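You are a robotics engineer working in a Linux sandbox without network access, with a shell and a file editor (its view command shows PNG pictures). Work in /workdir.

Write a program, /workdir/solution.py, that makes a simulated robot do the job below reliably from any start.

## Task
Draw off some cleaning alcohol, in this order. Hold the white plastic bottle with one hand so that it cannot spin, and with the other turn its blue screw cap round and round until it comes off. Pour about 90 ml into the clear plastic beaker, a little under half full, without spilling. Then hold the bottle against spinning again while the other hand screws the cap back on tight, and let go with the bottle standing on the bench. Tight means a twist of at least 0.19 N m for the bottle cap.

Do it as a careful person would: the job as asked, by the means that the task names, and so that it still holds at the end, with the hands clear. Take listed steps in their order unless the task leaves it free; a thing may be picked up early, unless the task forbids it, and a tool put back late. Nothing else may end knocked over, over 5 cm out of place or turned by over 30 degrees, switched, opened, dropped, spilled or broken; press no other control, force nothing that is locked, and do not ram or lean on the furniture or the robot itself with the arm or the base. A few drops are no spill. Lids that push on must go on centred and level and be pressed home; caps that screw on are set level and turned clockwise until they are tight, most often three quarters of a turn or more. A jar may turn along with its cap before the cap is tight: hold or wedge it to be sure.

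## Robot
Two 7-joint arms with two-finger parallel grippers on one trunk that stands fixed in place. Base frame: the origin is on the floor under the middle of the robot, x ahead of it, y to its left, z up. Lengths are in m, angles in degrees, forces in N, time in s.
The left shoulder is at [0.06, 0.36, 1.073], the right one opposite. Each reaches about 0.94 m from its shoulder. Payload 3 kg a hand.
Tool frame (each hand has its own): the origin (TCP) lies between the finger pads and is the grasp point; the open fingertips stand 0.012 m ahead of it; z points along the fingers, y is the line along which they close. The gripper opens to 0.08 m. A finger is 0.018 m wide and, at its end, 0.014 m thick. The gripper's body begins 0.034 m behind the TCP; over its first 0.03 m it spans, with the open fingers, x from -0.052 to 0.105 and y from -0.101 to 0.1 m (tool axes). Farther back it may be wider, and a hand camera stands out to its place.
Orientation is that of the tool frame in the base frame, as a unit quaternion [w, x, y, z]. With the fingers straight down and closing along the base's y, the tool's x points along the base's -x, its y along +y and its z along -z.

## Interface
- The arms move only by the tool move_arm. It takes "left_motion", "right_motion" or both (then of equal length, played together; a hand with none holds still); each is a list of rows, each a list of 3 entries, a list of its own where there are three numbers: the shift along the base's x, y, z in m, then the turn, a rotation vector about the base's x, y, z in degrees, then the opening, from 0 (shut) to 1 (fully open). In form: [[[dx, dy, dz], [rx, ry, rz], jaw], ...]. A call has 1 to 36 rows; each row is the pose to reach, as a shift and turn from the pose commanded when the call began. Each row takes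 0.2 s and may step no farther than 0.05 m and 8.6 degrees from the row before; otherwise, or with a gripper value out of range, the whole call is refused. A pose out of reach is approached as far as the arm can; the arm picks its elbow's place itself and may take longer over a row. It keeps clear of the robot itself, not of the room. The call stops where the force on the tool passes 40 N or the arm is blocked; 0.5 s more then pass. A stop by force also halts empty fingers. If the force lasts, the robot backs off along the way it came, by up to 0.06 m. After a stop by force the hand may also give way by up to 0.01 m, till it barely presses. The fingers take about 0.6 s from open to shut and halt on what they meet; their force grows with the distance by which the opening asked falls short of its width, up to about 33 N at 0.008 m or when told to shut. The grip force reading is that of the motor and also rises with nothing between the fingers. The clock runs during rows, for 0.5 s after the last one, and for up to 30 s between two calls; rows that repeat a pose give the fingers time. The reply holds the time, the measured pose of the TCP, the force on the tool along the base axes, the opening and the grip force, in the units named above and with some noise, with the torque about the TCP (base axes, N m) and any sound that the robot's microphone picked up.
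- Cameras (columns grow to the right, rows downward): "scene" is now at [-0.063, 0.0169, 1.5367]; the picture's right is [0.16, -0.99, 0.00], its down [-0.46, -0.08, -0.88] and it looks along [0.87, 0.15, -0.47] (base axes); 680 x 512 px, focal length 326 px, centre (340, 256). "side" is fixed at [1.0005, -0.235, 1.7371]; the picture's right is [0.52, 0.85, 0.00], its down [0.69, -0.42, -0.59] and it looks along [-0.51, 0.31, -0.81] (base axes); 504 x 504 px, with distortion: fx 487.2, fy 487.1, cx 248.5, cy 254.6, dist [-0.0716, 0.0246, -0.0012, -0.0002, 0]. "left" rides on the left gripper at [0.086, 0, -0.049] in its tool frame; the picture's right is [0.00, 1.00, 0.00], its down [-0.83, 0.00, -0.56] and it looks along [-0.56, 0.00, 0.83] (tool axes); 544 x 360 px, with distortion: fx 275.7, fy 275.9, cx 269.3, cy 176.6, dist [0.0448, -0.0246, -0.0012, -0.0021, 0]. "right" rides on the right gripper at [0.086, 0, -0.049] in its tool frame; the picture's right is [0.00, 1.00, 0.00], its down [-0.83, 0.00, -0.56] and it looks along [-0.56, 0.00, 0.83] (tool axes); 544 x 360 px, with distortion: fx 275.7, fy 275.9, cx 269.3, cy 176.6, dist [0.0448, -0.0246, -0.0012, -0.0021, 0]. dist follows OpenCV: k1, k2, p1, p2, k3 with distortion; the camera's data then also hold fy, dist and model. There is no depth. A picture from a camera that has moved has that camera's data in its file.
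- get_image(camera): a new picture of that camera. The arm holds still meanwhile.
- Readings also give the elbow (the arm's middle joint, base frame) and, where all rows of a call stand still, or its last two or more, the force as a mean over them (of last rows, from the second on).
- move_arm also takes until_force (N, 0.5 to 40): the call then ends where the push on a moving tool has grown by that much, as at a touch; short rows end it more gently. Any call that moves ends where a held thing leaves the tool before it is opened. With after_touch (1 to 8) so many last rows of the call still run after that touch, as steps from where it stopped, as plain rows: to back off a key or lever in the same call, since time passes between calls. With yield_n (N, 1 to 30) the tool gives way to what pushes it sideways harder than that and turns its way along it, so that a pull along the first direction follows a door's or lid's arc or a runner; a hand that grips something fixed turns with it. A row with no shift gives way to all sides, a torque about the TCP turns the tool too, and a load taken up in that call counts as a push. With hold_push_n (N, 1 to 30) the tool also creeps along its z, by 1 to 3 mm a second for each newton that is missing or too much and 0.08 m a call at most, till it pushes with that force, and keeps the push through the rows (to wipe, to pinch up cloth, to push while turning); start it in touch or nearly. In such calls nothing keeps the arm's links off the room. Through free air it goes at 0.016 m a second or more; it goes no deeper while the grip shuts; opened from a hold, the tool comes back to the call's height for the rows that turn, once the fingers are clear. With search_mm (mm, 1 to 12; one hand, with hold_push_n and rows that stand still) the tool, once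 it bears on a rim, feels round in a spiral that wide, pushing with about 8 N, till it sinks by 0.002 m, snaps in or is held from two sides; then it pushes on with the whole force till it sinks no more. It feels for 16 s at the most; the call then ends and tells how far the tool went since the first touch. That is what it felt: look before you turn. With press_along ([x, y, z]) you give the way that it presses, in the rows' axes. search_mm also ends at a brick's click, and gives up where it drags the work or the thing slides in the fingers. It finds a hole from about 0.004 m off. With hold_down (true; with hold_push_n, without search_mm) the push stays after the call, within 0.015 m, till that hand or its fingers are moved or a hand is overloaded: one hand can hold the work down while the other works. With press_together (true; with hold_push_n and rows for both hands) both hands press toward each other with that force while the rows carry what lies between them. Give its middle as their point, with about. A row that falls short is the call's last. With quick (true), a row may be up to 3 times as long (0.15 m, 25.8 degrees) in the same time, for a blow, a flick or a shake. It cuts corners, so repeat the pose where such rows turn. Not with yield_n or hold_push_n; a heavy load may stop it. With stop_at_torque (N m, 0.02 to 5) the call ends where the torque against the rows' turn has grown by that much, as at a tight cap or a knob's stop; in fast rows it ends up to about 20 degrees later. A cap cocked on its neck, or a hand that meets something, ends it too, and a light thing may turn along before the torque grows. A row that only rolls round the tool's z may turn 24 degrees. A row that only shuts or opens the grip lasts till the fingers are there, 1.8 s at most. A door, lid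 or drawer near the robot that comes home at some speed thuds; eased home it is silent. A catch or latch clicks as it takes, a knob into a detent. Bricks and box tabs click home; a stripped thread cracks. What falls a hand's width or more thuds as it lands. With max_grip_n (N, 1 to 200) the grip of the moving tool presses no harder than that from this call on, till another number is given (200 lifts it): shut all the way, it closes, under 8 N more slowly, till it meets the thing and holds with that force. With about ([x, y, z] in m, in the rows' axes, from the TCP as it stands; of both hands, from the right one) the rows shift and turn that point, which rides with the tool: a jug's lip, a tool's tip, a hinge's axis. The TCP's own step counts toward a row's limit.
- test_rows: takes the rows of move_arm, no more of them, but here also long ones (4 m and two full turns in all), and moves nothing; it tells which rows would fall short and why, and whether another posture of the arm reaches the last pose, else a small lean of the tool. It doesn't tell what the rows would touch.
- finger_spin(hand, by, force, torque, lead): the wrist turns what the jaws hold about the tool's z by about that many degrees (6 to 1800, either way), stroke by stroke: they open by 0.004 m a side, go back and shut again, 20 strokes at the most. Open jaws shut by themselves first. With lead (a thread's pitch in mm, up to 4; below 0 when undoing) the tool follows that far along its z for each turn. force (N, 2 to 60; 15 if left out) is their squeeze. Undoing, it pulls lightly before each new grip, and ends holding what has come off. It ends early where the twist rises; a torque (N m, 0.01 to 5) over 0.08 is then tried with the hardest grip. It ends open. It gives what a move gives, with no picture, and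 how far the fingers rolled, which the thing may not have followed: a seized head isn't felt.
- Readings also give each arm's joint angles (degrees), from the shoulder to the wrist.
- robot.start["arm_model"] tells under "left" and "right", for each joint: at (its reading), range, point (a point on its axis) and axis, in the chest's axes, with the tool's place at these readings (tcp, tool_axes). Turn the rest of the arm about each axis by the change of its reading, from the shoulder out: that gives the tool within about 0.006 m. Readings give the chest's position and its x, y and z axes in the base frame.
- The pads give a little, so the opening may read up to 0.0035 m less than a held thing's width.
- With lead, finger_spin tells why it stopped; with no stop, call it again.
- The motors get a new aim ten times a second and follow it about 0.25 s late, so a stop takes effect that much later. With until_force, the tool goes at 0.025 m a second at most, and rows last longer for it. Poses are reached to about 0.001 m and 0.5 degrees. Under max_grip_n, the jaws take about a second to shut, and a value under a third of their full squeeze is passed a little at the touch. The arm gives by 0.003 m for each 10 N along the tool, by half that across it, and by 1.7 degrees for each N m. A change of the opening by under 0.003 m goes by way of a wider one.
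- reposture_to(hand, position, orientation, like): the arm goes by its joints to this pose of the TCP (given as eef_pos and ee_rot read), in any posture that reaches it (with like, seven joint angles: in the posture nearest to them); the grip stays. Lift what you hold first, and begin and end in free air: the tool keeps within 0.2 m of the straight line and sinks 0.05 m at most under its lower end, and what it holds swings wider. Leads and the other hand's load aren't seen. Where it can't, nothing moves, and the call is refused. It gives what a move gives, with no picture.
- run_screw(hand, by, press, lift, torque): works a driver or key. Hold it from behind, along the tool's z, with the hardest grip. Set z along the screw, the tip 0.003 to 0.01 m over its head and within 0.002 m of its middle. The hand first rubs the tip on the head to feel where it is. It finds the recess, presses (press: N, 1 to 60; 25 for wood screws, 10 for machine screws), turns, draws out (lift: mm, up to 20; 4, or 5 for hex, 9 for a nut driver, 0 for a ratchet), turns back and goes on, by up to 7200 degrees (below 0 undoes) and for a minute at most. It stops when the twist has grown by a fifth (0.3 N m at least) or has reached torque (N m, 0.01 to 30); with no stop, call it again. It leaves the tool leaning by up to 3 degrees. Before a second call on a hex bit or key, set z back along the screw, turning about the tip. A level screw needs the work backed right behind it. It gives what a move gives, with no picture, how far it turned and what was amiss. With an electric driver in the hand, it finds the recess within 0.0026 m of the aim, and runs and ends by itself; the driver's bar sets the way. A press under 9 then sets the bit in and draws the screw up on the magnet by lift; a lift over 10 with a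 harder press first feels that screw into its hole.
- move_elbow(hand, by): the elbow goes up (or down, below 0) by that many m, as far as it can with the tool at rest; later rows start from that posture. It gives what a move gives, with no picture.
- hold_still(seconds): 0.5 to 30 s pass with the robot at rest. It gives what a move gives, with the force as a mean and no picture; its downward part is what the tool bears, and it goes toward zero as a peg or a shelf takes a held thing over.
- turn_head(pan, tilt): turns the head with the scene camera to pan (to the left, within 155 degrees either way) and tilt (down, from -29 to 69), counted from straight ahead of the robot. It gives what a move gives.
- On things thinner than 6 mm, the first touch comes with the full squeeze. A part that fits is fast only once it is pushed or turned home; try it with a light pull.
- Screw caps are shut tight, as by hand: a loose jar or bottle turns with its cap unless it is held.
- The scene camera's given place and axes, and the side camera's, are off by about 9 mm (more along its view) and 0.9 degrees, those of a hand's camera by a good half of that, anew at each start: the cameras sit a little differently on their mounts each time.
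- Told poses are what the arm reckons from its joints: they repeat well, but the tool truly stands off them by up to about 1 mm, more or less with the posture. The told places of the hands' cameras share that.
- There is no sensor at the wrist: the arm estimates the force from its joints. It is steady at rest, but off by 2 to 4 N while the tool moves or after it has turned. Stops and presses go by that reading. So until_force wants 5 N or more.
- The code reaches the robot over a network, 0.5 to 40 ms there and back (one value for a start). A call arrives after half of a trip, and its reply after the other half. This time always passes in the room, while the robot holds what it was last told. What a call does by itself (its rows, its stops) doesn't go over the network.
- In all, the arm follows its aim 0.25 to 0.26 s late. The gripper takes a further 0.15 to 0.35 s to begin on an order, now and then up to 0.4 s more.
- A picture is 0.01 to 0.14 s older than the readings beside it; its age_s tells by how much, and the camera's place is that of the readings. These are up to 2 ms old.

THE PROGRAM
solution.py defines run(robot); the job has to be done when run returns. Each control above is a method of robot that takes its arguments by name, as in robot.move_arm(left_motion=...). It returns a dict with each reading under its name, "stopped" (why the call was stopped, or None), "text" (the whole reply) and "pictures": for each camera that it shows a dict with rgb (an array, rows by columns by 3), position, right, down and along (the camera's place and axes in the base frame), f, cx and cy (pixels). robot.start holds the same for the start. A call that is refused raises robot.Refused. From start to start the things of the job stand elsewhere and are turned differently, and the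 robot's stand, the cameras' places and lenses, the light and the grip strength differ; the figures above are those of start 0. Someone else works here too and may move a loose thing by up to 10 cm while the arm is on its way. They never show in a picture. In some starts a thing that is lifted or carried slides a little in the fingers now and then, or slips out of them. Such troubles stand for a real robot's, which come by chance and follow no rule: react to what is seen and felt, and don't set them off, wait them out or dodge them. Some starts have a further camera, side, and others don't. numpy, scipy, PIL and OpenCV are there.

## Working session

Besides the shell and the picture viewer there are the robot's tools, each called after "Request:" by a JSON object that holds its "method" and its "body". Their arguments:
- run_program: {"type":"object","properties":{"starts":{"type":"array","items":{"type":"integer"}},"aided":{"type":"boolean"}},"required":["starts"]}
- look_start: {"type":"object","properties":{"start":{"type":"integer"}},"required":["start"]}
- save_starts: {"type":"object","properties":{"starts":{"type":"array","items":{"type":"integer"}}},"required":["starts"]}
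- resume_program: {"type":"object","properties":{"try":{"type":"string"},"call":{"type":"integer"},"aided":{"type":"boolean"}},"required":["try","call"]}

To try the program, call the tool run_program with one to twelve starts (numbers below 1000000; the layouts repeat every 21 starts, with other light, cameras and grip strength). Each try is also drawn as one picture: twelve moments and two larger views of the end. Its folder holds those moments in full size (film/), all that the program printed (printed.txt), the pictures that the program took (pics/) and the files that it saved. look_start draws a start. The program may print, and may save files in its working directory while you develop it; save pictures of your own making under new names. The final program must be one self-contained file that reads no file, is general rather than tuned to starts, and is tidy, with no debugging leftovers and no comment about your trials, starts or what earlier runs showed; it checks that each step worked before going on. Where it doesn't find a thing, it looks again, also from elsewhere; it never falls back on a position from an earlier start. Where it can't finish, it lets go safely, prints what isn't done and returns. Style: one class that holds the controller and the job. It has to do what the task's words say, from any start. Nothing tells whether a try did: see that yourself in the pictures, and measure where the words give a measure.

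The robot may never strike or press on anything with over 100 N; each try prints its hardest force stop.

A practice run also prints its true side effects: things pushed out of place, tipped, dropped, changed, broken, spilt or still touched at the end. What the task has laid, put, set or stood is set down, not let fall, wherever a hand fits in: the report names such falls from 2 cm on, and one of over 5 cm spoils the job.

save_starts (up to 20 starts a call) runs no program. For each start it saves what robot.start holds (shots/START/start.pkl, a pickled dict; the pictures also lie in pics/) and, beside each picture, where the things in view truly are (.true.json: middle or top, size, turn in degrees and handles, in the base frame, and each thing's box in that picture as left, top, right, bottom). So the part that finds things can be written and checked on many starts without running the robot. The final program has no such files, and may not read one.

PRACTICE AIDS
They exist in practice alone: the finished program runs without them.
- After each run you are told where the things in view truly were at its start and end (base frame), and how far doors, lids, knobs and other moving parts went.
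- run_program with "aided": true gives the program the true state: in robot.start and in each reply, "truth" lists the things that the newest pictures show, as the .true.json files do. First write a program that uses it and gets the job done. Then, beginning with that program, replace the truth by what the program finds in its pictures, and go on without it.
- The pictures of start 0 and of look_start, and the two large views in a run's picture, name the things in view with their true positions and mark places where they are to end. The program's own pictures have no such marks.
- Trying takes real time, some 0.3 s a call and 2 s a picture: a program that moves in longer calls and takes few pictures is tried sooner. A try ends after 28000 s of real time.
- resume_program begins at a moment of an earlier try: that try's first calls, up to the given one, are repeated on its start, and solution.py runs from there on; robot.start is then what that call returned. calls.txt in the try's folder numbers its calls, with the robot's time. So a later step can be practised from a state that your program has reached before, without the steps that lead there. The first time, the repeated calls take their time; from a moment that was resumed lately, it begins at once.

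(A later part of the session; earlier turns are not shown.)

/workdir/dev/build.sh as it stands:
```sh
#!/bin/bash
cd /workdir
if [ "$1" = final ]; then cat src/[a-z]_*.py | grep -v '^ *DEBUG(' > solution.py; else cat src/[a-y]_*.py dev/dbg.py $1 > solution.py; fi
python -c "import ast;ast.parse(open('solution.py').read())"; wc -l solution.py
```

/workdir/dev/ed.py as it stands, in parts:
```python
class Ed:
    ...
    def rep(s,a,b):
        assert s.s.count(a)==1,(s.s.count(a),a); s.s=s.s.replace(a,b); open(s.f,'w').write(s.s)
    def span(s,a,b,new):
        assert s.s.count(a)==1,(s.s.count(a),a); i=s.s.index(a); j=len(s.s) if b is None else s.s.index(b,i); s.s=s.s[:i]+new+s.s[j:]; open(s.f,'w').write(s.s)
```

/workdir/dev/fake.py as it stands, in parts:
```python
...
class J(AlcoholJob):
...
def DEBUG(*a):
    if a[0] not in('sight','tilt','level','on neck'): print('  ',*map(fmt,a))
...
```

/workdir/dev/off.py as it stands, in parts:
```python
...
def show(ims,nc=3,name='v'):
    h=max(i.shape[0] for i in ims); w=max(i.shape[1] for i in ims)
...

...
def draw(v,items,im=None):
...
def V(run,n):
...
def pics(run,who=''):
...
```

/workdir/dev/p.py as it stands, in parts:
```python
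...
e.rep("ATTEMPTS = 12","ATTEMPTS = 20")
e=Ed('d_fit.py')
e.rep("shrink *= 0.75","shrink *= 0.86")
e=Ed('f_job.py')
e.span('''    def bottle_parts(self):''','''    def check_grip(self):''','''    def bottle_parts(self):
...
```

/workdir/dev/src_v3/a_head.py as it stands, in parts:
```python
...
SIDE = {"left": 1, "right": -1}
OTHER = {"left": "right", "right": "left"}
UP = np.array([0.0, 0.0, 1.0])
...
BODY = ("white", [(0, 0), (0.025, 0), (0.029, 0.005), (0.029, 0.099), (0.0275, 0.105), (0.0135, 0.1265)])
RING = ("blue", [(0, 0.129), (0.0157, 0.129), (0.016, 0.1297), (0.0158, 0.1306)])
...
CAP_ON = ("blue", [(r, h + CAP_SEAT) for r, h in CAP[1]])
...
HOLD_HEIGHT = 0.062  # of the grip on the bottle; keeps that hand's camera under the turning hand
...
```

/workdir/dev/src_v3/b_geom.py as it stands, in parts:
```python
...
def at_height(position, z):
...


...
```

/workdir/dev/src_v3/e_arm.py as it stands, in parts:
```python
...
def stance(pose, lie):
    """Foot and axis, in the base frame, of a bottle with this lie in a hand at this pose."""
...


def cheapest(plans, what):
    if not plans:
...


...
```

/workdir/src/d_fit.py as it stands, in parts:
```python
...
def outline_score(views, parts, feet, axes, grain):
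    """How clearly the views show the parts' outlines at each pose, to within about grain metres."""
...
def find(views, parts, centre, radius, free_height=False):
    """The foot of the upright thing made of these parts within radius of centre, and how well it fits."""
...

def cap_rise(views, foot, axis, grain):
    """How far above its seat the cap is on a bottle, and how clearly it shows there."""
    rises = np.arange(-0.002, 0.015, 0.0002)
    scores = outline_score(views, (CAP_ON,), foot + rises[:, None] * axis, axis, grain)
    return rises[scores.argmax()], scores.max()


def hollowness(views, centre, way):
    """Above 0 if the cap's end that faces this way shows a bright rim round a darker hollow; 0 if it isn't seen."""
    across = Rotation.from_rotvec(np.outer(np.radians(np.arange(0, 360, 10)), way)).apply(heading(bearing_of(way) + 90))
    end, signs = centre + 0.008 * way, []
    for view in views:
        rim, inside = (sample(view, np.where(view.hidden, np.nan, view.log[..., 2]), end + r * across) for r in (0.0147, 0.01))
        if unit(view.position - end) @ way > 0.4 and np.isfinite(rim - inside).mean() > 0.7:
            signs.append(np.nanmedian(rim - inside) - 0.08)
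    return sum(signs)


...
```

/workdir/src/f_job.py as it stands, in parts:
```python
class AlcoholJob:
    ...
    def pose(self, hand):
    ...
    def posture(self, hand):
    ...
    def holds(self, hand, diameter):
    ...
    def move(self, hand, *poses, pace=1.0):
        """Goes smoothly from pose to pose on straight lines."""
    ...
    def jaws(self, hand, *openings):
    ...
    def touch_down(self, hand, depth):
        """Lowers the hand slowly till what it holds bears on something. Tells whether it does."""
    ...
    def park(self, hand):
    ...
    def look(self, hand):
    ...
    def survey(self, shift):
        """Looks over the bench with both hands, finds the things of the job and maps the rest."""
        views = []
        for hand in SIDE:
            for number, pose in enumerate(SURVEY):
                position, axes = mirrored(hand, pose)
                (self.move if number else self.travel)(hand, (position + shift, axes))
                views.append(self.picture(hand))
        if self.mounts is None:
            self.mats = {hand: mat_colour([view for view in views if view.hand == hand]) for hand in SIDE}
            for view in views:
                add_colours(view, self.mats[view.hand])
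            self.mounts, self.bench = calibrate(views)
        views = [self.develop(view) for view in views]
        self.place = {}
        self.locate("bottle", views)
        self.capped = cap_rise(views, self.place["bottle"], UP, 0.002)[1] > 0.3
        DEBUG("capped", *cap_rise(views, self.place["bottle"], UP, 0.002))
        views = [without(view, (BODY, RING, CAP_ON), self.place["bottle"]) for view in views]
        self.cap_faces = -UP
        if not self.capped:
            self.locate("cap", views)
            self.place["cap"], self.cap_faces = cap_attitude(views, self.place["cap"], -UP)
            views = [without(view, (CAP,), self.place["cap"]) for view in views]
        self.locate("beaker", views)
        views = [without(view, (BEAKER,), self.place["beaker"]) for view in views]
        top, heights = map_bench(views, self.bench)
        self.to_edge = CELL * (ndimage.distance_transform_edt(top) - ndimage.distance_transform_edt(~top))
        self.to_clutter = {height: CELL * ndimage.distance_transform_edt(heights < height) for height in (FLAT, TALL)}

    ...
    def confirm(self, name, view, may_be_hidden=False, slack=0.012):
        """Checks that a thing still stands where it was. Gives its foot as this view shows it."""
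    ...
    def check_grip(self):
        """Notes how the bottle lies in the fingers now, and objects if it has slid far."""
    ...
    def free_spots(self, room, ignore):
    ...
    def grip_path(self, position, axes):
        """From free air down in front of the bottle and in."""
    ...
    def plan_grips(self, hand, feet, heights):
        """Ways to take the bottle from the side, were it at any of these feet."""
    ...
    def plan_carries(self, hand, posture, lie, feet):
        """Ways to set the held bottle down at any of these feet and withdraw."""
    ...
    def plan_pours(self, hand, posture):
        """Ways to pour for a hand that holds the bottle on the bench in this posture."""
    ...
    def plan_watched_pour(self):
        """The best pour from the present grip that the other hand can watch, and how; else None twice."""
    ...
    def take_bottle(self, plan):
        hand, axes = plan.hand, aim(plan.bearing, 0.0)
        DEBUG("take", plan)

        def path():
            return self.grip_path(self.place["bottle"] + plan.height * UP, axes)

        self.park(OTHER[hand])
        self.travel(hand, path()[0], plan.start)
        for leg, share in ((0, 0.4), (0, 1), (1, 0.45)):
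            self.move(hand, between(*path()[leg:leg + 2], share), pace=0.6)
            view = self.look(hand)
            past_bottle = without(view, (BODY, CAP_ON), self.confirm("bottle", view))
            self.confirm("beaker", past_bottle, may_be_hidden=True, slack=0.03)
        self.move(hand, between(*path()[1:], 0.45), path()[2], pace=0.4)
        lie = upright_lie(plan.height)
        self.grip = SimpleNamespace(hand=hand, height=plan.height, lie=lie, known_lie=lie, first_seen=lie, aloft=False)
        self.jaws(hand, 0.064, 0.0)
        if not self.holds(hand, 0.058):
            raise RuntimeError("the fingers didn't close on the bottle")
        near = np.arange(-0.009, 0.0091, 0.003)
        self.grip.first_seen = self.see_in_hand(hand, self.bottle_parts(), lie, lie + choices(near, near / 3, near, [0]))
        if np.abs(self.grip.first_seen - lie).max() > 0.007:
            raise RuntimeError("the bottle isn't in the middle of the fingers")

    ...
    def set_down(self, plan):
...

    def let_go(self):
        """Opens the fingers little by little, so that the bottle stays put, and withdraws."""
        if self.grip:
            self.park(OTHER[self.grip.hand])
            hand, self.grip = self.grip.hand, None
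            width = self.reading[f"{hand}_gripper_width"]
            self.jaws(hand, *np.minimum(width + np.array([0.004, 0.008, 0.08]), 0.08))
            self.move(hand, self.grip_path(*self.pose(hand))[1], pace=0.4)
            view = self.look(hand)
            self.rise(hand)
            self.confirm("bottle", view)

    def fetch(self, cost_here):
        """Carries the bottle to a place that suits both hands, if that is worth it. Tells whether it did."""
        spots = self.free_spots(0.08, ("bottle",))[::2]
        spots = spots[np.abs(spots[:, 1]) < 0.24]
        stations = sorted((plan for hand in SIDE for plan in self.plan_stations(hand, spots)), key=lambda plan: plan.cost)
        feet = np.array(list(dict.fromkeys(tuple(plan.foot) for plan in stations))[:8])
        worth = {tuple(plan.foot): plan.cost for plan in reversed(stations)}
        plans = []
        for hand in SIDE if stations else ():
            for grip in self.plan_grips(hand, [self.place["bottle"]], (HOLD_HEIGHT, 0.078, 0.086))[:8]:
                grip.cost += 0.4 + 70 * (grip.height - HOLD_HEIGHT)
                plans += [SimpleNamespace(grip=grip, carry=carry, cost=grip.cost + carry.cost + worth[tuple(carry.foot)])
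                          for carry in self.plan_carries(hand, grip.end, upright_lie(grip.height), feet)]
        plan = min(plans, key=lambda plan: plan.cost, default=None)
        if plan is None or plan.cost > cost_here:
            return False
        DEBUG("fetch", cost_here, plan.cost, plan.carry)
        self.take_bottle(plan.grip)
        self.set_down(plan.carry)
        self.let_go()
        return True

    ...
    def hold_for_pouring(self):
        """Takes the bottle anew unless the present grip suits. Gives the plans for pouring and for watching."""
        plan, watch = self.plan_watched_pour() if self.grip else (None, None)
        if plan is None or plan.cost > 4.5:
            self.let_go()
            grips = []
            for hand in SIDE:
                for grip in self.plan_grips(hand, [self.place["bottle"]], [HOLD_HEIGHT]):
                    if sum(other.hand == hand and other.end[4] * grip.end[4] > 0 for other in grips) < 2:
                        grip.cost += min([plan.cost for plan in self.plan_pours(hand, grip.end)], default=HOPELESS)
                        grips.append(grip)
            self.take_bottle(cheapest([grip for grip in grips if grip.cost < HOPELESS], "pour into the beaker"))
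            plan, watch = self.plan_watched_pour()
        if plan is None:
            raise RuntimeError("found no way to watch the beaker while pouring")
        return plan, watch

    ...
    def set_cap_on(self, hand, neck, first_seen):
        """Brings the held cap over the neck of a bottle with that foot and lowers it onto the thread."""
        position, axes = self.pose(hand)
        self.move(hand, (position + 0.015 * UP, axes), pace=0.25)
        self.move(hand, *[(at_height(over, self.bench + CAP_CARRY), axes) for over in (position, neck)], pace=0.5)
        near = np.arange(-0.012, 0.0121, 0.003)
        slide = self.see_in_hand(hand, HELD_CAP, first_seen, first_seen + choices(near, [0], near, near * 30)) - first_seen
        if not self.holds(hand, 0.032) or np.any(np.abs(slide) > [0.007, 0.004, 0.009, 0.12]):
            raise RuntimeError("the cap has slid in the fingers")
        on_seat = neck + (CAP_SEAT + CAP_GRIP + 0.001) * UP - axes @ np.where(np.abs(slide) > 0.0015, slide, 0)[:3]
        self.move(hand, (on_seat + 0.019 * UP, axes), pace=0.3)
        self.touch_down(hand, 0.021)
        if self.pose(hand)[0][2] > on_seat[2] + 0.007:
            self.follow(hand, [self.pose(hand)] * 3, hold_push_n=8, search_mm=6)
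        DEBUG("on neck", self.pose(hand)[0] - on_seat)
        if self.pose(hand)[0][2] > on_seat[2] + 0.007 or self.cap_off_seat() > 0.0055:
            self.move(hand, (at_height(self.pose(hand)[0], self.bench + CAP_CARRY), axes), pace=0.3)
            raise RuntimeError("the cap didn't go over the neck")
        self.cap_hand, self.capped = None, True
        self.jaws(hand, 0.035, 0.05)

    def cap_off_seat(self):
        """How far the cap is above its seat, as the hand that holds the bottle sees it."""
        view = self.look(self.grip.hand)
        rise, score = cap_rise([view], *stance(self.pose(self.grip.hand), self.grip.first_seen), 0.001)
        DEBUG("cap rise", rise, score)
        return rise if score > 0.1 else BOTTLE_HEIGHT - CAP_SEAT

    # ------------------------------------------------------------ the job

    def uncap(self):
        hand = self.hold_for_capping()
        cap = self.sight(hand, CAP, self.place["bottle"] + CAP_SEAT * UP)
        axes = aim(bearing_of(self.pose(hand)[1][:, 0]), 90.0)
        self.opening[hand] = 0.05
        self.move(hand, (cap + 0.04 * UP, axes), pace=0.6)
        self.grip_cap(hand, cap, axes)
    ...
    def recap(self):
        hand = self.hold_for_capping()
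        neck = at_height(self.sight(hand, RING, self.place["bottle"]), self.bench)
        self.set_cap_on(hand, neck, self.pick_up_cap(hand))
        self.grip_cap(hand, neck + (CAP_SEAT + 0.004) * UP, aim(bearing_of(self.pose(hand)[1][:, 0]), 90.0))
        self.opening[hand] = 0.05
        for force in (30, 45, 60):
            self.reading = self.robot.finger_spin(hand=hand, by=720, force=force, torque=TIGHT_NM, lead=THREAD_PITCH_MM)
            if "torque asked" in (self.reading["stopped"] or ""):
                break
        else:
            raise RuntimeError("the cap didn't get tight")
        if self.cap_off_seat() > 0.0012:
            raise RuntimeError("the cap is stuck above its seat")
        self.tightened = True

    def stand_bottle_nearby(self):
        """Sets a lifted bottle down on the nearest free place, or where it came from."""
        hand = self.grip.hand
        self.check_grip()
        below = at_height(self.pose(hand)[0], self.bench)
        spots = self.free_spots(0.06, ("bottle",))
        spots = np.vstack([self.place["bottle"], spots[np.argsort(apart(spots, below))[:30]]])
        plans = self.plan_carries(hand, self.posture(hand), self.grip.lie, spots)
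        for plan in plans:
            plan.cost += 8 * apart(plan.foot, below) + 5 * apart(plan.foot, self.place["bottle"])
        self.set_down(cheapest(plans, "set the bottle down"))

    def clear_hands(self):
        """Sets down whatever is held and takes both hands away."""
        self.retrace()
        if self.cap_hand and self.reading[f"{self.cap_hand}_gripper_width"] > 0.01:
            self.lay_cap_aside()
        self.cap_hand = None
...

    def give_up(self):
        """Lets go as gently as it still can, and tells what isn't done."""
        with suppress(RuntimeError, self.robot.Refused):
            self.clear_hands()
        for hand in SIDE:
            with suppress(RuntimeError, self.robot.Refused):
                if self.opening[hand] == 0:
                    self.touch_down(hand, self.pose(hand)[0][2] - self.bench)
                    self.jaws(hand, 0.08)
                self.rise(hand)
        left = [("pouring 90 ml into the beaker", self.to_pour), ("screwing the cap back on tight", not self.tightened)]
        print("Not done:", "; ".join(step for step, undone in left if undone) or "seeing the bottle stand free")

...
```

```bash
cd /workdir && cat > dev/t9.py <<'E'
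exec(open('/workdir/dev/off.py').read())
ims=[]
for run in sorted(glob.glob('runs/02[678]_*')):
  for n in pics(run,'take_bottle<fetch')[1:2]+pics(run,'let_go')[:2]:
    v=V(run,n)
    if not v.state['capped'] or v.tool[0][2]-v.bench<0.07: continue
    foot,s0=find([v],(BODY,),v.state['place']['bottle'],0.02)
    ring,s1=find([v],(BODY,RING),foot,0.004,free_height=True)
    ring2,s2=find([v],(RING,),foot,0.004)
    r0=cap_rise([v],foot,UP,0.001); r1=cap_rise([v],ring,UP,0.001); r2=cap_rise([v],ring2,UP,0.001)
    print(run,n,f'h {v.tool[0][2]-v.bench:.3f} body {r0[0]*1000:.1f}/{r0[1]:.2f}  both {r1[0]*1000:.1f}/{r1[1]:.2f} ring {r2[0]*1000:.1f}/{r2[1]:.2f}',(ring-foot)*1000,(ring2-foot)*1000)
    im=draw(v,[((BODY,RING),ring,UP),((CAP_ON,),ring+r1[0]*UP,UP)])[:200,150:400]; ims.append(cv2.resize(im,None,fx=1.3,fy=1.3))
show(ims[:20],5)
E
python dev/t9.py
```

```text
runs/026_start110 34 h 0.085 body 0.2/0.39  both -0.4/0.39 ring -0.4/0.40 [ 0.083 -0.315  0.566] [ 0.864 -1.995  0.   ]
runs/026_start110 54 h 0.085 body 0.2/0.44  both -0.4/0.45 ring -0.4/0.45 [ 0.13  -0.583  0.327] [ 0.383 -1.544  0.   ]
runs/026_start113 34 h 0.086 body 1.6/0.55  both -0.8/0.55 ring 0.0/0.57 [-0.313  0.205  2.491] [ 3.205 -5.324  0.   ]
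runs/026_start113 55 h 0.085 body 2.2/0.45  both -0.6/0.44 ring -0.4/0.43 [-0.595  0.505  2.912] [ 3.708 -6.138  0.   ]
runs/026_start114 32 h 0.086 body 1.0/0.63  both -0.8/0.62 ring -0.4/0.68 [-0.647  0.291  1.946] [ 4.3   -0.528  0.   ]
runs/026_start114 51 h 0.085 body 1.0/0.63  both -0.8/0.62 ring -0.2/0.67 [-0.604  0.288  1.962] [ 4.367 -0.602  0.   ]
runs/026_start115 31 h 0.085 body 0.6/0.32  both -0.6/0.32 ring -0.4/0.37 [-0.002 -0.049  1.152] [ 1.365 -3.792  0.   ]
runs/026_start115 51 h 0.085 body 0.6/0.37  both -0.6/0.37 ring -0.4/0.41 [-0.026  0.     1.206] [ 1.437 -3.734  0.   ]
runs/026_start116 31 h 0.085 body -1.2/0.70  both -0.4/0.72 ring -0.8/0.67 [ 0.367  0.97  -0.909] [-0.507 -0.776  0.   ]
runs/026_start116 56 h 0.108 body -0.4/0.53  both -0.4/0.57 ring -0.8/0.56 [ 0.     1.432 -0.626] [0.    0.849 0.   ]
runs/026_start116 115 h 0.084 body -1.0/0.69  both -0.4/0.70 ring -0.8/0.67 [ 0.347  1.477 -0.862] [-0.318 -0.499  0.   ]
runs/026_start121 29 h 0.085 body -1.2/0.66  both -0.6/0.68 ring -0.8/0.62 [ 1.013 -0.201 -0.963] [-1.338  0.155  0.   ]
runs/026_start121 50 h 0.085 body -1.2/0.65  both -0.6/0.68 ring -1.0/0.62 [ 0.879 -0.019 -0.879] [-1.036  0.081  0.   ]
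runs/026_start122 34 h 0.085 body 1.0/0.42  both -0.6/0.41 ring -0.2/0.42 [-0.062  0.095  1.478] [ 2.082 -3.76   0.   ]
runs/026_start122 53 h 0.085 body 1.2/0.43  both -0.4/0.43 ring -0.6/0.43 [0.017 0.094 1.72 ] [ 2.466 -4.121  0.   ]
runs/026_start123 32 h 0.085 body 1.8/0.67  both -0.8/0.65 ring 0.0/0.68 [-1.005 -0.585  2.844] [6.329 2.182 0.   ]
runs/026_start123 53 h 0.086 body 1.6/0.65  both -0.6/0.63 ring 0.0/0.66 [-0.738 -0.26   2.451] [5.602 2.019 0.   ]
runs/027_start129 32 h 0.078 body 0.2/0.65  both -0.8/0.66 ring -0.4/0.70 [ 0.215 -0.215  0.809] [ 2.689 -2.336  0.   ]
runs/027_start129 50 h 0.077 body -0.2/0.65  both -0.8/0.67 ring -0.6/0.69 [ 0.5   -0.402  0.515] [ 2.183 -1.885  0.   ]
runs/027_start130 33 h 0.078 body 1.2/0.36  both -0.6/0.35 ring -0.4/0.40 [-0.163  0.004  1.893] [ 1.935 -5.132  0.   ]
runs/027_start130 53 h 0.077 body 1.4/0.42  both -0.8/0.41 ring -0.2/0.48 [-0.224  0.801  2.28 ] [ 2.538 -5.641  0.   ]
runs/027_start131 31 h 0.078 body 0.0/0.40  both -0.4/0.40 ring -0.4/0.40 [ 0.154 -1.225  0.208] [ 0.248 -2.528  0.   ]
runs/027_start131 53 h 0.078 body 0.0/0.62  both -0.2/0.66 ring -0.2/0.66 [ 0.253 -1.616  0.   ] [ 0.193 -1.766  0.   ]
runs/027_start133 33 h 0.078 body -1.4/0.42  both -0.6/0.30 ring 0.0/0.31 [-0.068  0.531  3.884] [  4.474 -10.956   0.   ]
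runs/027_start133 53 h 0.078 body -1.4/0.45  both -0.6/0.36 ring 0.0/0.38 [-0.002  0.801  3.93 ] [  3.969 -10.911   0.   ]
runs/027_start135 32 h 0.078 body 0.0/0.68  both -0.6/0.68 ring -0.4/0.70 [-0.046  0.059  0.677] [ 2.172 -0.352  0.   ]
runs/027_start135 56 h 0.097 body 0.4/0.63  both -0.6/0.63 ring -0.6/0.67 [0.054 0.    0.922] [ 2.384 -0.355  0.   ]
runs/027_start135 113 h 0.078 body 0.0/0.68  both -0.6/0.68 ring -0.4/0.71 [-0.015  0.     0.626] [2.197 0.198 0.   ]
runs/028_start110 33 h 0.078 body -0.2/0.34  both -0.6/0.36 ring -0.6/0.36 [ 0.41  -1.011  0.   ] [ 0.272 -1.272  0.   ]
runs/028_start110 53 h 0.078 body -0.4/0.37  both -0.6/0.38 ring -0.6/0.38 [ 0.23  -0.576  0.   ] [ 0.41  -1.039  0.   ]
runs/028_start135 31 h 0.078 body -0.2/0.67  both -0.6/0.68 ring -0.6/0.70 [0.137 0.    0.515] [ 1.68  -0.276  0.   ]
runs/028_start135 51 h 0.078 body -0.4/0.66  both -0.6/0.67 ring -0.6/0.69 [0.401 0.    0.184] [ 1.417 -0.081  0.   ]
runs/028_start136 31 h 0.078 body 0.2/0.29  both -0.6/0.29 ring -0.6/0.32 [ 0.047 -0.334  0.727] [ 0.701 -2.644  0.   ]
runs/028_start136 52 h 0.078 body 0.4/0.36  both -0.8/0.36 ring -0.6/0.39 [-0.007 -0.051  1.067] [ 1.225 -3.418  0.   ]
runs/028_start137 32 h 0.086 body 1.8/0.70  both -0.6/0.69 ring 0.2/0.68 [-0.408 -0.311  2.661] [5.301 3.813 0.   ]
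runs/028_start137 58 h 0.103 body 2.2/0.65  both -0.6/0.63 ring 0.4/0.63 [-0.433 -0.523  2.982] [3.484 3.708 0.   ]
runs/028_start142 29 h 0.078 body -2.0/0.35  both -0.8/0.28 ring -0.4/0.37 [ 0.296 -0.434  2.7  ] [ 2.467 -8.086  0.   ]
runs/028_start142 49 h 0.078 body 2.0/0.40  both -0.6/0.39 ring 0.0/0.45 [-0.08   1.074  3.009] [ 2.62  -7.199  0.   ]
runs/028_start143 36 h 0.078 body 1.2/0.41  both -0.4/0.41 ring -0.2/0.42 [0.133 0.034 1.532] [ 2.506 -3.786  0.   ]
runs/028_start143 58 h 0.097 body 1.2/0.58  both -0.4/0.58 ring 0.0/0.60 [ 0.028 -0.066  1.61 ] [ 1.749 -2.962  0.   ]
runs/028_start143 123 h 0.099 body 1.2/0.62  both -0.4/0.62 ring 0.0/0.65 [ 0.168 -0.132  1.507] [ 0.904 -2.416  0.   ]
runs/028_start144 32 h 0.078 body 1.4/0.72  both -0.6/0.71 ring 0.2/0.68 [-0.831 -0.231  2.201] [6.121 2.471 0.   ]
runs/028_start144 51 h 0.078 body 1.4/0.71  both -0.6/0.70 ring 0.2/0.65 [-0.719 -0.208  2.277] [6.504 2.402 0.   ]
```

View /workdir/dev/v.png

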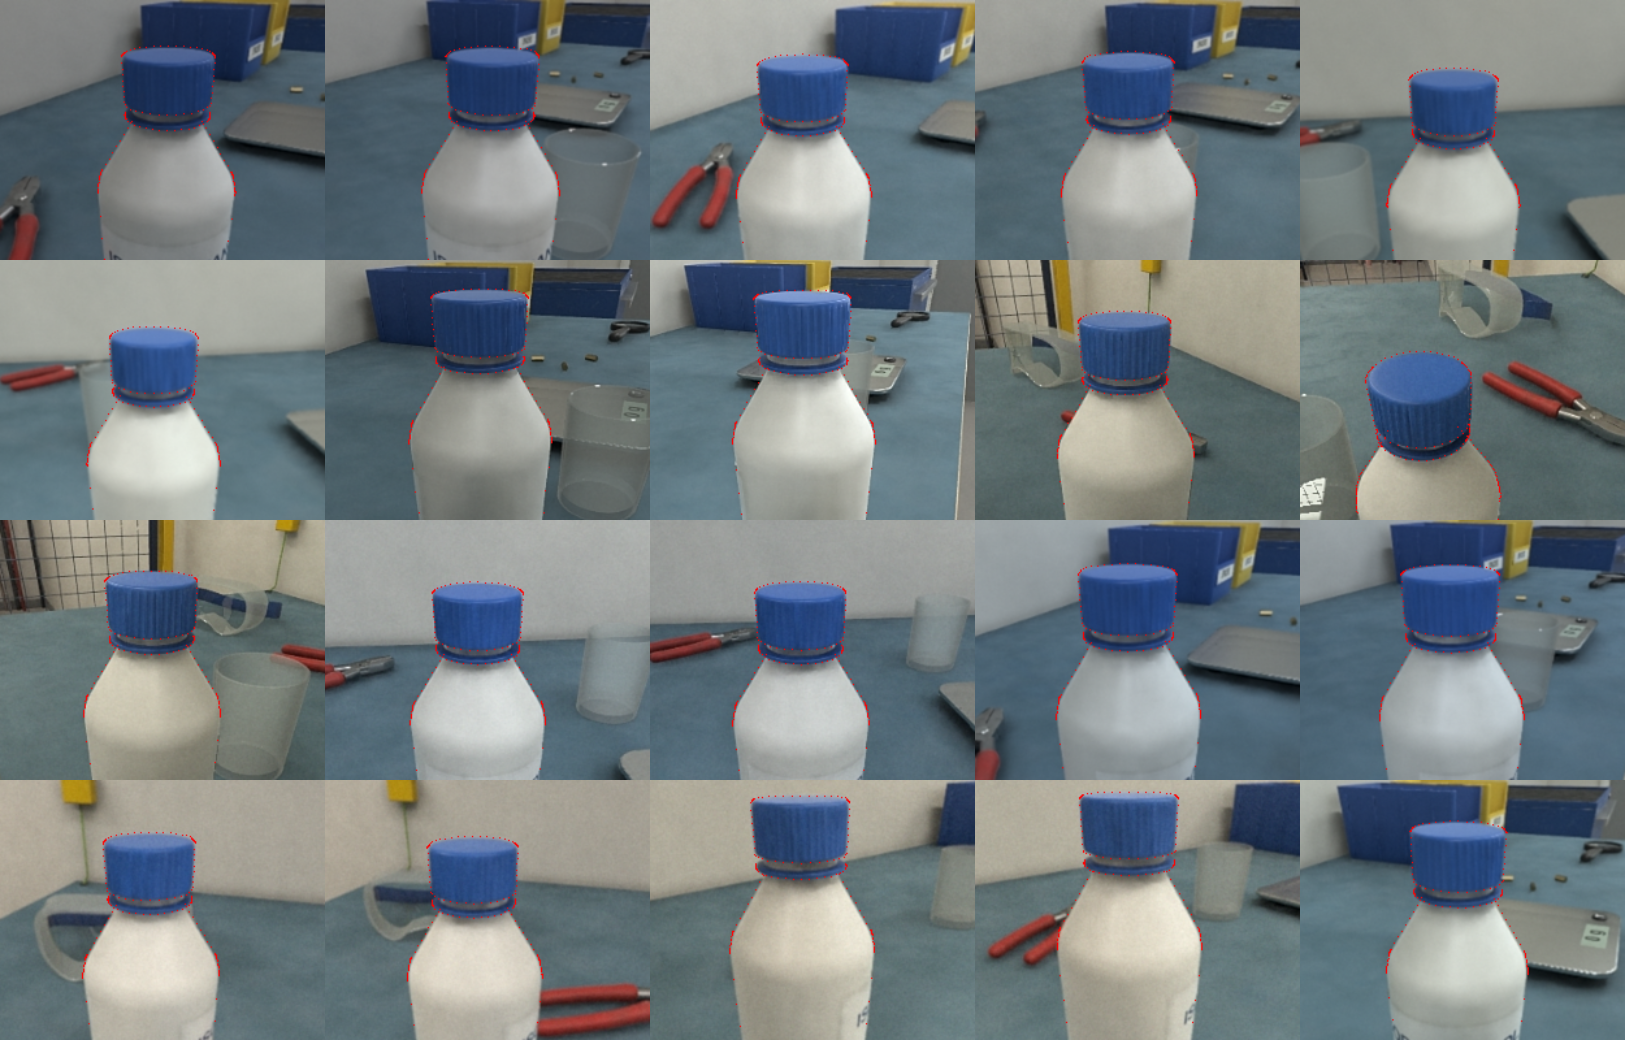

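```bash
cd /workdir && python - <<'E'
exec(open('dev/ed.py').read())
D=Ed('d_fit.py'); J=Ed('f_job.py')
D.span('def cap_rise(','def hollowness','''def cap_rise(views, foot, grain):
    """How far above its seat the cap is on a standing bottle, and how clearly it shows there."""
    rises = np.arange(-0.002, 0.015, 0.0002)
    scores = outline_score(views, (CAP_ON,), foot + rises[:, None] * UP, UP, grain)
    return rises[scores.argmax()], scores.max()


''')
J.rep('self.capped = cap_rise(views, self.place["bottle"], UP, 0.002)','self.capped = cap_rise(views, self.place["bottle"], 0.002)')
J.rep('*cap_rise(views, self.place["bottle"], UP, 0.002)','*cap_rise(views, self.place["bottle"], 0.002)')
J.span('    def let_go(self):','    def fetch(','''    def let_go(self):
        """Opens the fingers little by little, so that the bottle stays put, and withdraws. Gives a last view of it."""
        self.park(OTHER[self.grip.hand])
        hand, self.grip = self.grip.hand, None
        width = self.reading[f"{hand}_gripper_width"]
        self.jaws(hand, *np.minimum(width + np.array([0.004, 0.008, 0.08]), 0.08))
        back, axes = self.grip_path(*self.pose(hand))[1]
        self.move(hand, (back, axes), (at_height(back, max(back[2], self.bench + 0.088)), axes), pace=0.4)
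        view = self.look(hand)
        self.rise(hand)
        self.confirm("bottle", view, slack=0.025)
        return view

''')
J.rep('''        self.set_down(plan.carry)
        self.let_go()
''','''        self.set_down(plan.carry)
''')
J.span('        if plan is None or plan.cost > 4.5:','            plan, watch = self.plan_watched_pour()\n','''        if plan is None or plan.cost > 4.5:
            if self.grip:
                self.let_go()
            grips = [grip for hand in SIDE for grip in self.plan_grips(hand, [self.place["bottle"]], [HOLD_HEIGHT])]
            tried, usable = [], []
            for grip in sorted(grips, key=lambda grip: grip.cost):
                tried.append((grip.hand, np.sign(grip.end[4])))
                if tried.count(tried[-1]) <= 2 or not usable:
                    for pour in self.plan_pours(grip.hand, grip.end)[:1]:
                        grip.cost += pour.cost
                        usable.append(grip)
            self.take_bottle(cheapest(usable, "pour into the beaker"))
''')
J.rep(' + 0.007 or self.cap_off_seat() > 0.0055:',' + 0.007:')
J.span('    def cap_off_seat(self):','    # ------------------------------------------------------------ the job','''    def check_seat(self, view):
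        """Checks in a view from the side that the cap has come all the way down."""
        foot, _ = find([view], (BODY, RING), self.place["bottle"], 0.008, free_height=True)
        rise, score = cap_rise([view], foot, 0.001)
        DEBUG("cap rise", rise, score)
        if score < 0.15 or rise > 0.0008:
            raise RuntimeError("the cap isn't seen down on its seat")

''')
J.rep('''        if self.cap_off_seat() > 0.0012:
            raise RuntimeError("the cap is stuck above its seat")
''','''        self.check_seat(self.let_go())
''')
J.span('    def stand_bottle_nearby(self):','        spots = self.free_spots(0.06','''    def stand_bottle_nearby(self):
        """Sets a lifted bottle down on the nearest free place, or where it came from.

        It goes straight down if it has sunk onto the bench, hangs by its neck, or can't be brought elsewhere.
        """
        grip, hand = self.grip, self.grip.hand
        grip.rescues += 1
        in_control = self.holds(hand, 0.058) and grip.rescues < 5
        if in_control:
            self.check_grip()
        foot, axis = stance(self.pose(hand), grip.lie)
        below = at_height(self.pose(hand)[0], self.bench)
        if not in_control or (foot[2] < self.bench + 0.005 and axis[2] > 0.99):
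            self.touch_down(hand, max(foot[2] - self.bench, 0) + 0.003)
            self.place["bottle"], grip.aloft = below, False
            return
''')
J.rep('self.plan_carries(hand, self.posture(hand), self.grip.lie, spots)','self.plan_carries(hand, self.posture(hand), grip.lie, spots)')
J.rep('first_seen=lie, aloft=False)','first_seen=lie, aloft=False, rescues=0)')
J.span('''        if self.grip:
            hand = self.grip.hand
            if self.grip.aloft''','    def give_up','''        if self.grip and self.grip.aloft and self.reading[f"{self.grip.hand}_gripper_width"] > 0.015:
            self.stand_bottle_nearby()
        if self.grip:
            self.let_go()
        for hand in SIDE:
            self.park(hand)

''')
E
cat dev/fake.py
```

```text
exec(open('/workdir/dev/off.py').read())
class Fake:
    class Refused(Exception): pass
    def __init__(s,st):
        s.start=st; s.arm={h:make_arm(st,h) for h in SIDE}; s.q={h:np.radians([st[h+'_joint angles']]) for h in SIDE}; s.t=0; s.n=0
    def out(s,stop=None):
        o={'stopped':stop}; s.n+=1
        for h in SIDE:
            p,R=forward(s.arm[h],s.q[h])[:2]
            o[h+'_eef_pos']=p[0]; o[h+'_ee_rot']=np.roll(Rotation.from_matrix(R[0]).as_quat(),1); o[h+'_joint angles']=np.degrees(s.q[h][0]); o[h+'_gripper_width']=0.08
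        return o
    def move_arm(s,left_motion=None,right_motion=None,**kw):
        h='left' if left_motion else 'right'; p,R=forward(s.arm[h],s.q[h])[:2]; lp,lr=np.zeros(3),np.eye(3)
        for d,r,j in left_motion or right_motion:
            M=Rotation.from_rotvec(r,degrees=True).as_matrix()
            if np.linalg.norm(d-lp)>0.05 or np.degrees(np.linalg.norm(turn_between(lr,M)))>(8.6 if np.linalg.norm(d-lp)>1e-6 else 24): raise s.Refused('row')
            lp,lr=np.array(d),M
            s.q[h]=solve(s.arm[h],s.q[h],p+d,M@R,5); s.t+=0.2
        s.t+=0.5
        return s.out('touch' if 'until_force' in kw else None)
    def reposture_to(s,hand,position,orientation,like):
        q=solve(s.arm[hand],np.radians([like]),np.array(position),Rotation.from_quat(np.roll(orientation,-1)).as_matrix(),10)
        qs=s.q[hand]+(q-s.q[hand])*np.linspace(0,1,12)[:,None]; c,r=arm_balls(s.arm[hand],qs,gripper_balls(.08))
        low=(c[...,2]-r)[c[...,0]>0.5].min(initial=9)-0.902; oc,orr=arm_balls(s.arm[OTHER[hand]],s.q[OTHER[hand]],HAND_BALLS)
        g=gap_between(c,r,oc[0],orr).min()
        if low<0.175 or g<0.02: DEBUG('  !repost',hand,round(low,3),round(g,3),np.degrees(s.q[hand][0]).round(),np.degrees(q[0]).round())
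        s.q[hand]=q; s.t+=3; return s.out()
    def hold_still(s,seconds): s.t+=seconds; return s.out()
    def finger_spin(s,hand,by,**kw):
        s.q[hand][0,6]=np.radians(np.random.uniform(-195,100)); s.t+=25; return s.out('it has come off' if by<0 else 'torque asked')
class J(AlcoholJob):
    def holds(s,*a): return True
    def look(s,h): s.pics+=1
    def confirm(s,*a,**k): pass
    def cap_off_seat(s): return 0
    def confirm_cap(s,h): pass
    def see_in_hand(s,h,parts,g): s.pics+=1; return upright_lie(s.grip.height) if len(parts)>3 else CAP_LIE
    def poured_ml(s,h):
        s.pics+=1; s.most_seen_ml=max(s.most_seen_ml,(np.degrees(np.arccos(s.pose(s.grip.hand)[1][2,0]))-82.3)*9.7); return s.most_seen_ml
def fmt(x):
    if isinstance(x,SimpleNamespace): return ' '.join(f"{k}={np.degrees(v).round().astype(int).tolist() if k=='end' else np.round(v,2 if k in('cost','foot','position') else 3 if k in('lift','height') else 0) if not isinstance(v,str) else v}" for k,v in vars(x).items() if k not in('axes','start','path'))
    return round(float(x),2) if isinstance(x,float) else x
def DEBUG(*a):
    if a[0] not in('sight','tilt','level','on neck'): print('  ',*map(fmt,a))
find=lambda views,parts,foot,*a,**k:(foot,0.5)
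without=lambda *a:None
def setup(run):
    st=pickle.load(open('shots/'+str(int(run.split('start')[1])%21)+'/start.pkl','rb')); j=J(Fake(st)); j.pics=0
    if os.path.exists(run+'/map.pkl'):
        j.bench,(b,k),top,hs=pickle.load(open(run+'/map.pkl','rb')); j.place={'bottle':b,'beaker':k}
        j.to_edge = CELL * (ndimage.distance_transform_edt(top) - ndimage.distance_transform_edt(~top))
        j.to_clutter = {h: CELL * ndimage.distance_transform_edt(hs < h) for h in (FLAT, TALL)}
    j.to_pour=True
    return j
np.random.seed(1)
if __name__=='__main__':
  for run in sorted(glob.glob('runs/015_*')):
    if len(sys.argv)>1 and run.split('start')[1] not in sys.argv[1:]: continue
    j=setup(run); print(run,j.place); t=time.time()
    try: j.uncap(); j.pour(); j.recap(); j.clear_hands()
    except RuntimeError as e: print('   FAIL',e)
    print('   cpu',round(time.time()-t),'sim',round(j.robot.t),'calls',j.robot.n,'pics',j.pics)
```

```bash
cd /workdir && sed -i 's/def cap_off_seat(s): return 0/def check_seat(s,v): pass/; s/def see_in_hand(s,h,parts,g)/def see_in_hand(s,h,parts,e,g)/' dev/fake.py && ls runs | grep 015_ | tr '\n' ' '; timeout 560 python dev/fake.py 2>&1 | grep -E "^runs|FAIL|cpu|repost|Error|Trace" | cut -c1-150
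```

```text
015_start0 015_start1 015_start11 015_start12 015_start16 015_start2 015_start29 015_start3 015_start4 015_start6 015_start7 015_start8 runs/015_start0 {'bottle': array([0.61 , 0.189, 0.902]), 'beaker': array([ 0.828, -0.106,  0.902])}
   cpu 26 sim 312 calls 121 pics 61
runs/015_start1 {'bottle': array([0.638, 0.166, 0.902]), 'beaker': array([ 0.914, -0.151,  0.902])}
   cpu 26 sim 321 calls 126 pics 62
runs/015_start11 {'bottle': array([ 0.858, -0.057,  0.903]), 'beaker': array([0.733, 0.037, 0.903])}
   cpu 26 sim 346 calls 138 pics 59
runs/015_start12 {'bottle': array([0.657, 0.023, 0.901]), 'beaker': array([ 0.635, -0.18 ,  0.901])}
   cpu 26 sim 310 calls 121 pics 58
runs/015_start16 {'bottle': array([ 0.776, -0.051,  0.902]), 'beaker': array([ 0.956, -0.205,  0.902])}
   cpu 33 sim 370 calls 147 pics 67
runs/015_start2 {'bottle': array([0.73 , 0.113, 0.902]), 'beaker': array([ 0.879, -0.09 ,  0.902])}
   cpu 26 sim 326 calls 128 pics 59
runs/015_start29 {'bottle': array([0.855, 0.182, 0.901]), 'beaker': array([0.727, 0.107, 0.901])}
   cpu 21 sim 344 calls 138 pics 64
runs/015_start3 {'bottle': array([0.797, 0.237, 0.901]), 'beaker': array([ 0.91 , -0.097,  0.901])}
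   cpu 43 sim 415 calls 168 pics 74
runs/015_start4 {'bottle': array([0.764, 0.064, 0.901]), 'beaker': array([0.957, 0.177, 0.901])}
   cpu 28 sim 380 calls 150 pics 67
runs/015_start6 {'bottle': array([0.669, 0.125, 0.902]), 'beaker': array([0.765, 0.079, 0.902])}
   cpu 21 sim 307 calls 120 pics 53
runs/015_start7 {'bottle': array([ 0.793, -0.027,  0.9  ]), 'beaker': array([ 0.64 , -0.139,  0.9  ])}
   cpu 35 sim 344 calls 138 pics 66
runs/015_start8 {'bottle': array([0.855, 0.182, 0.902]), 'beaker': array([0.727, 0.107, 0.902])}
   cpu 24 sim 344 calls 138 pics 64
```

```bash
cd /workdir && dev/build.sh
```

```text
1461 solution.py
```

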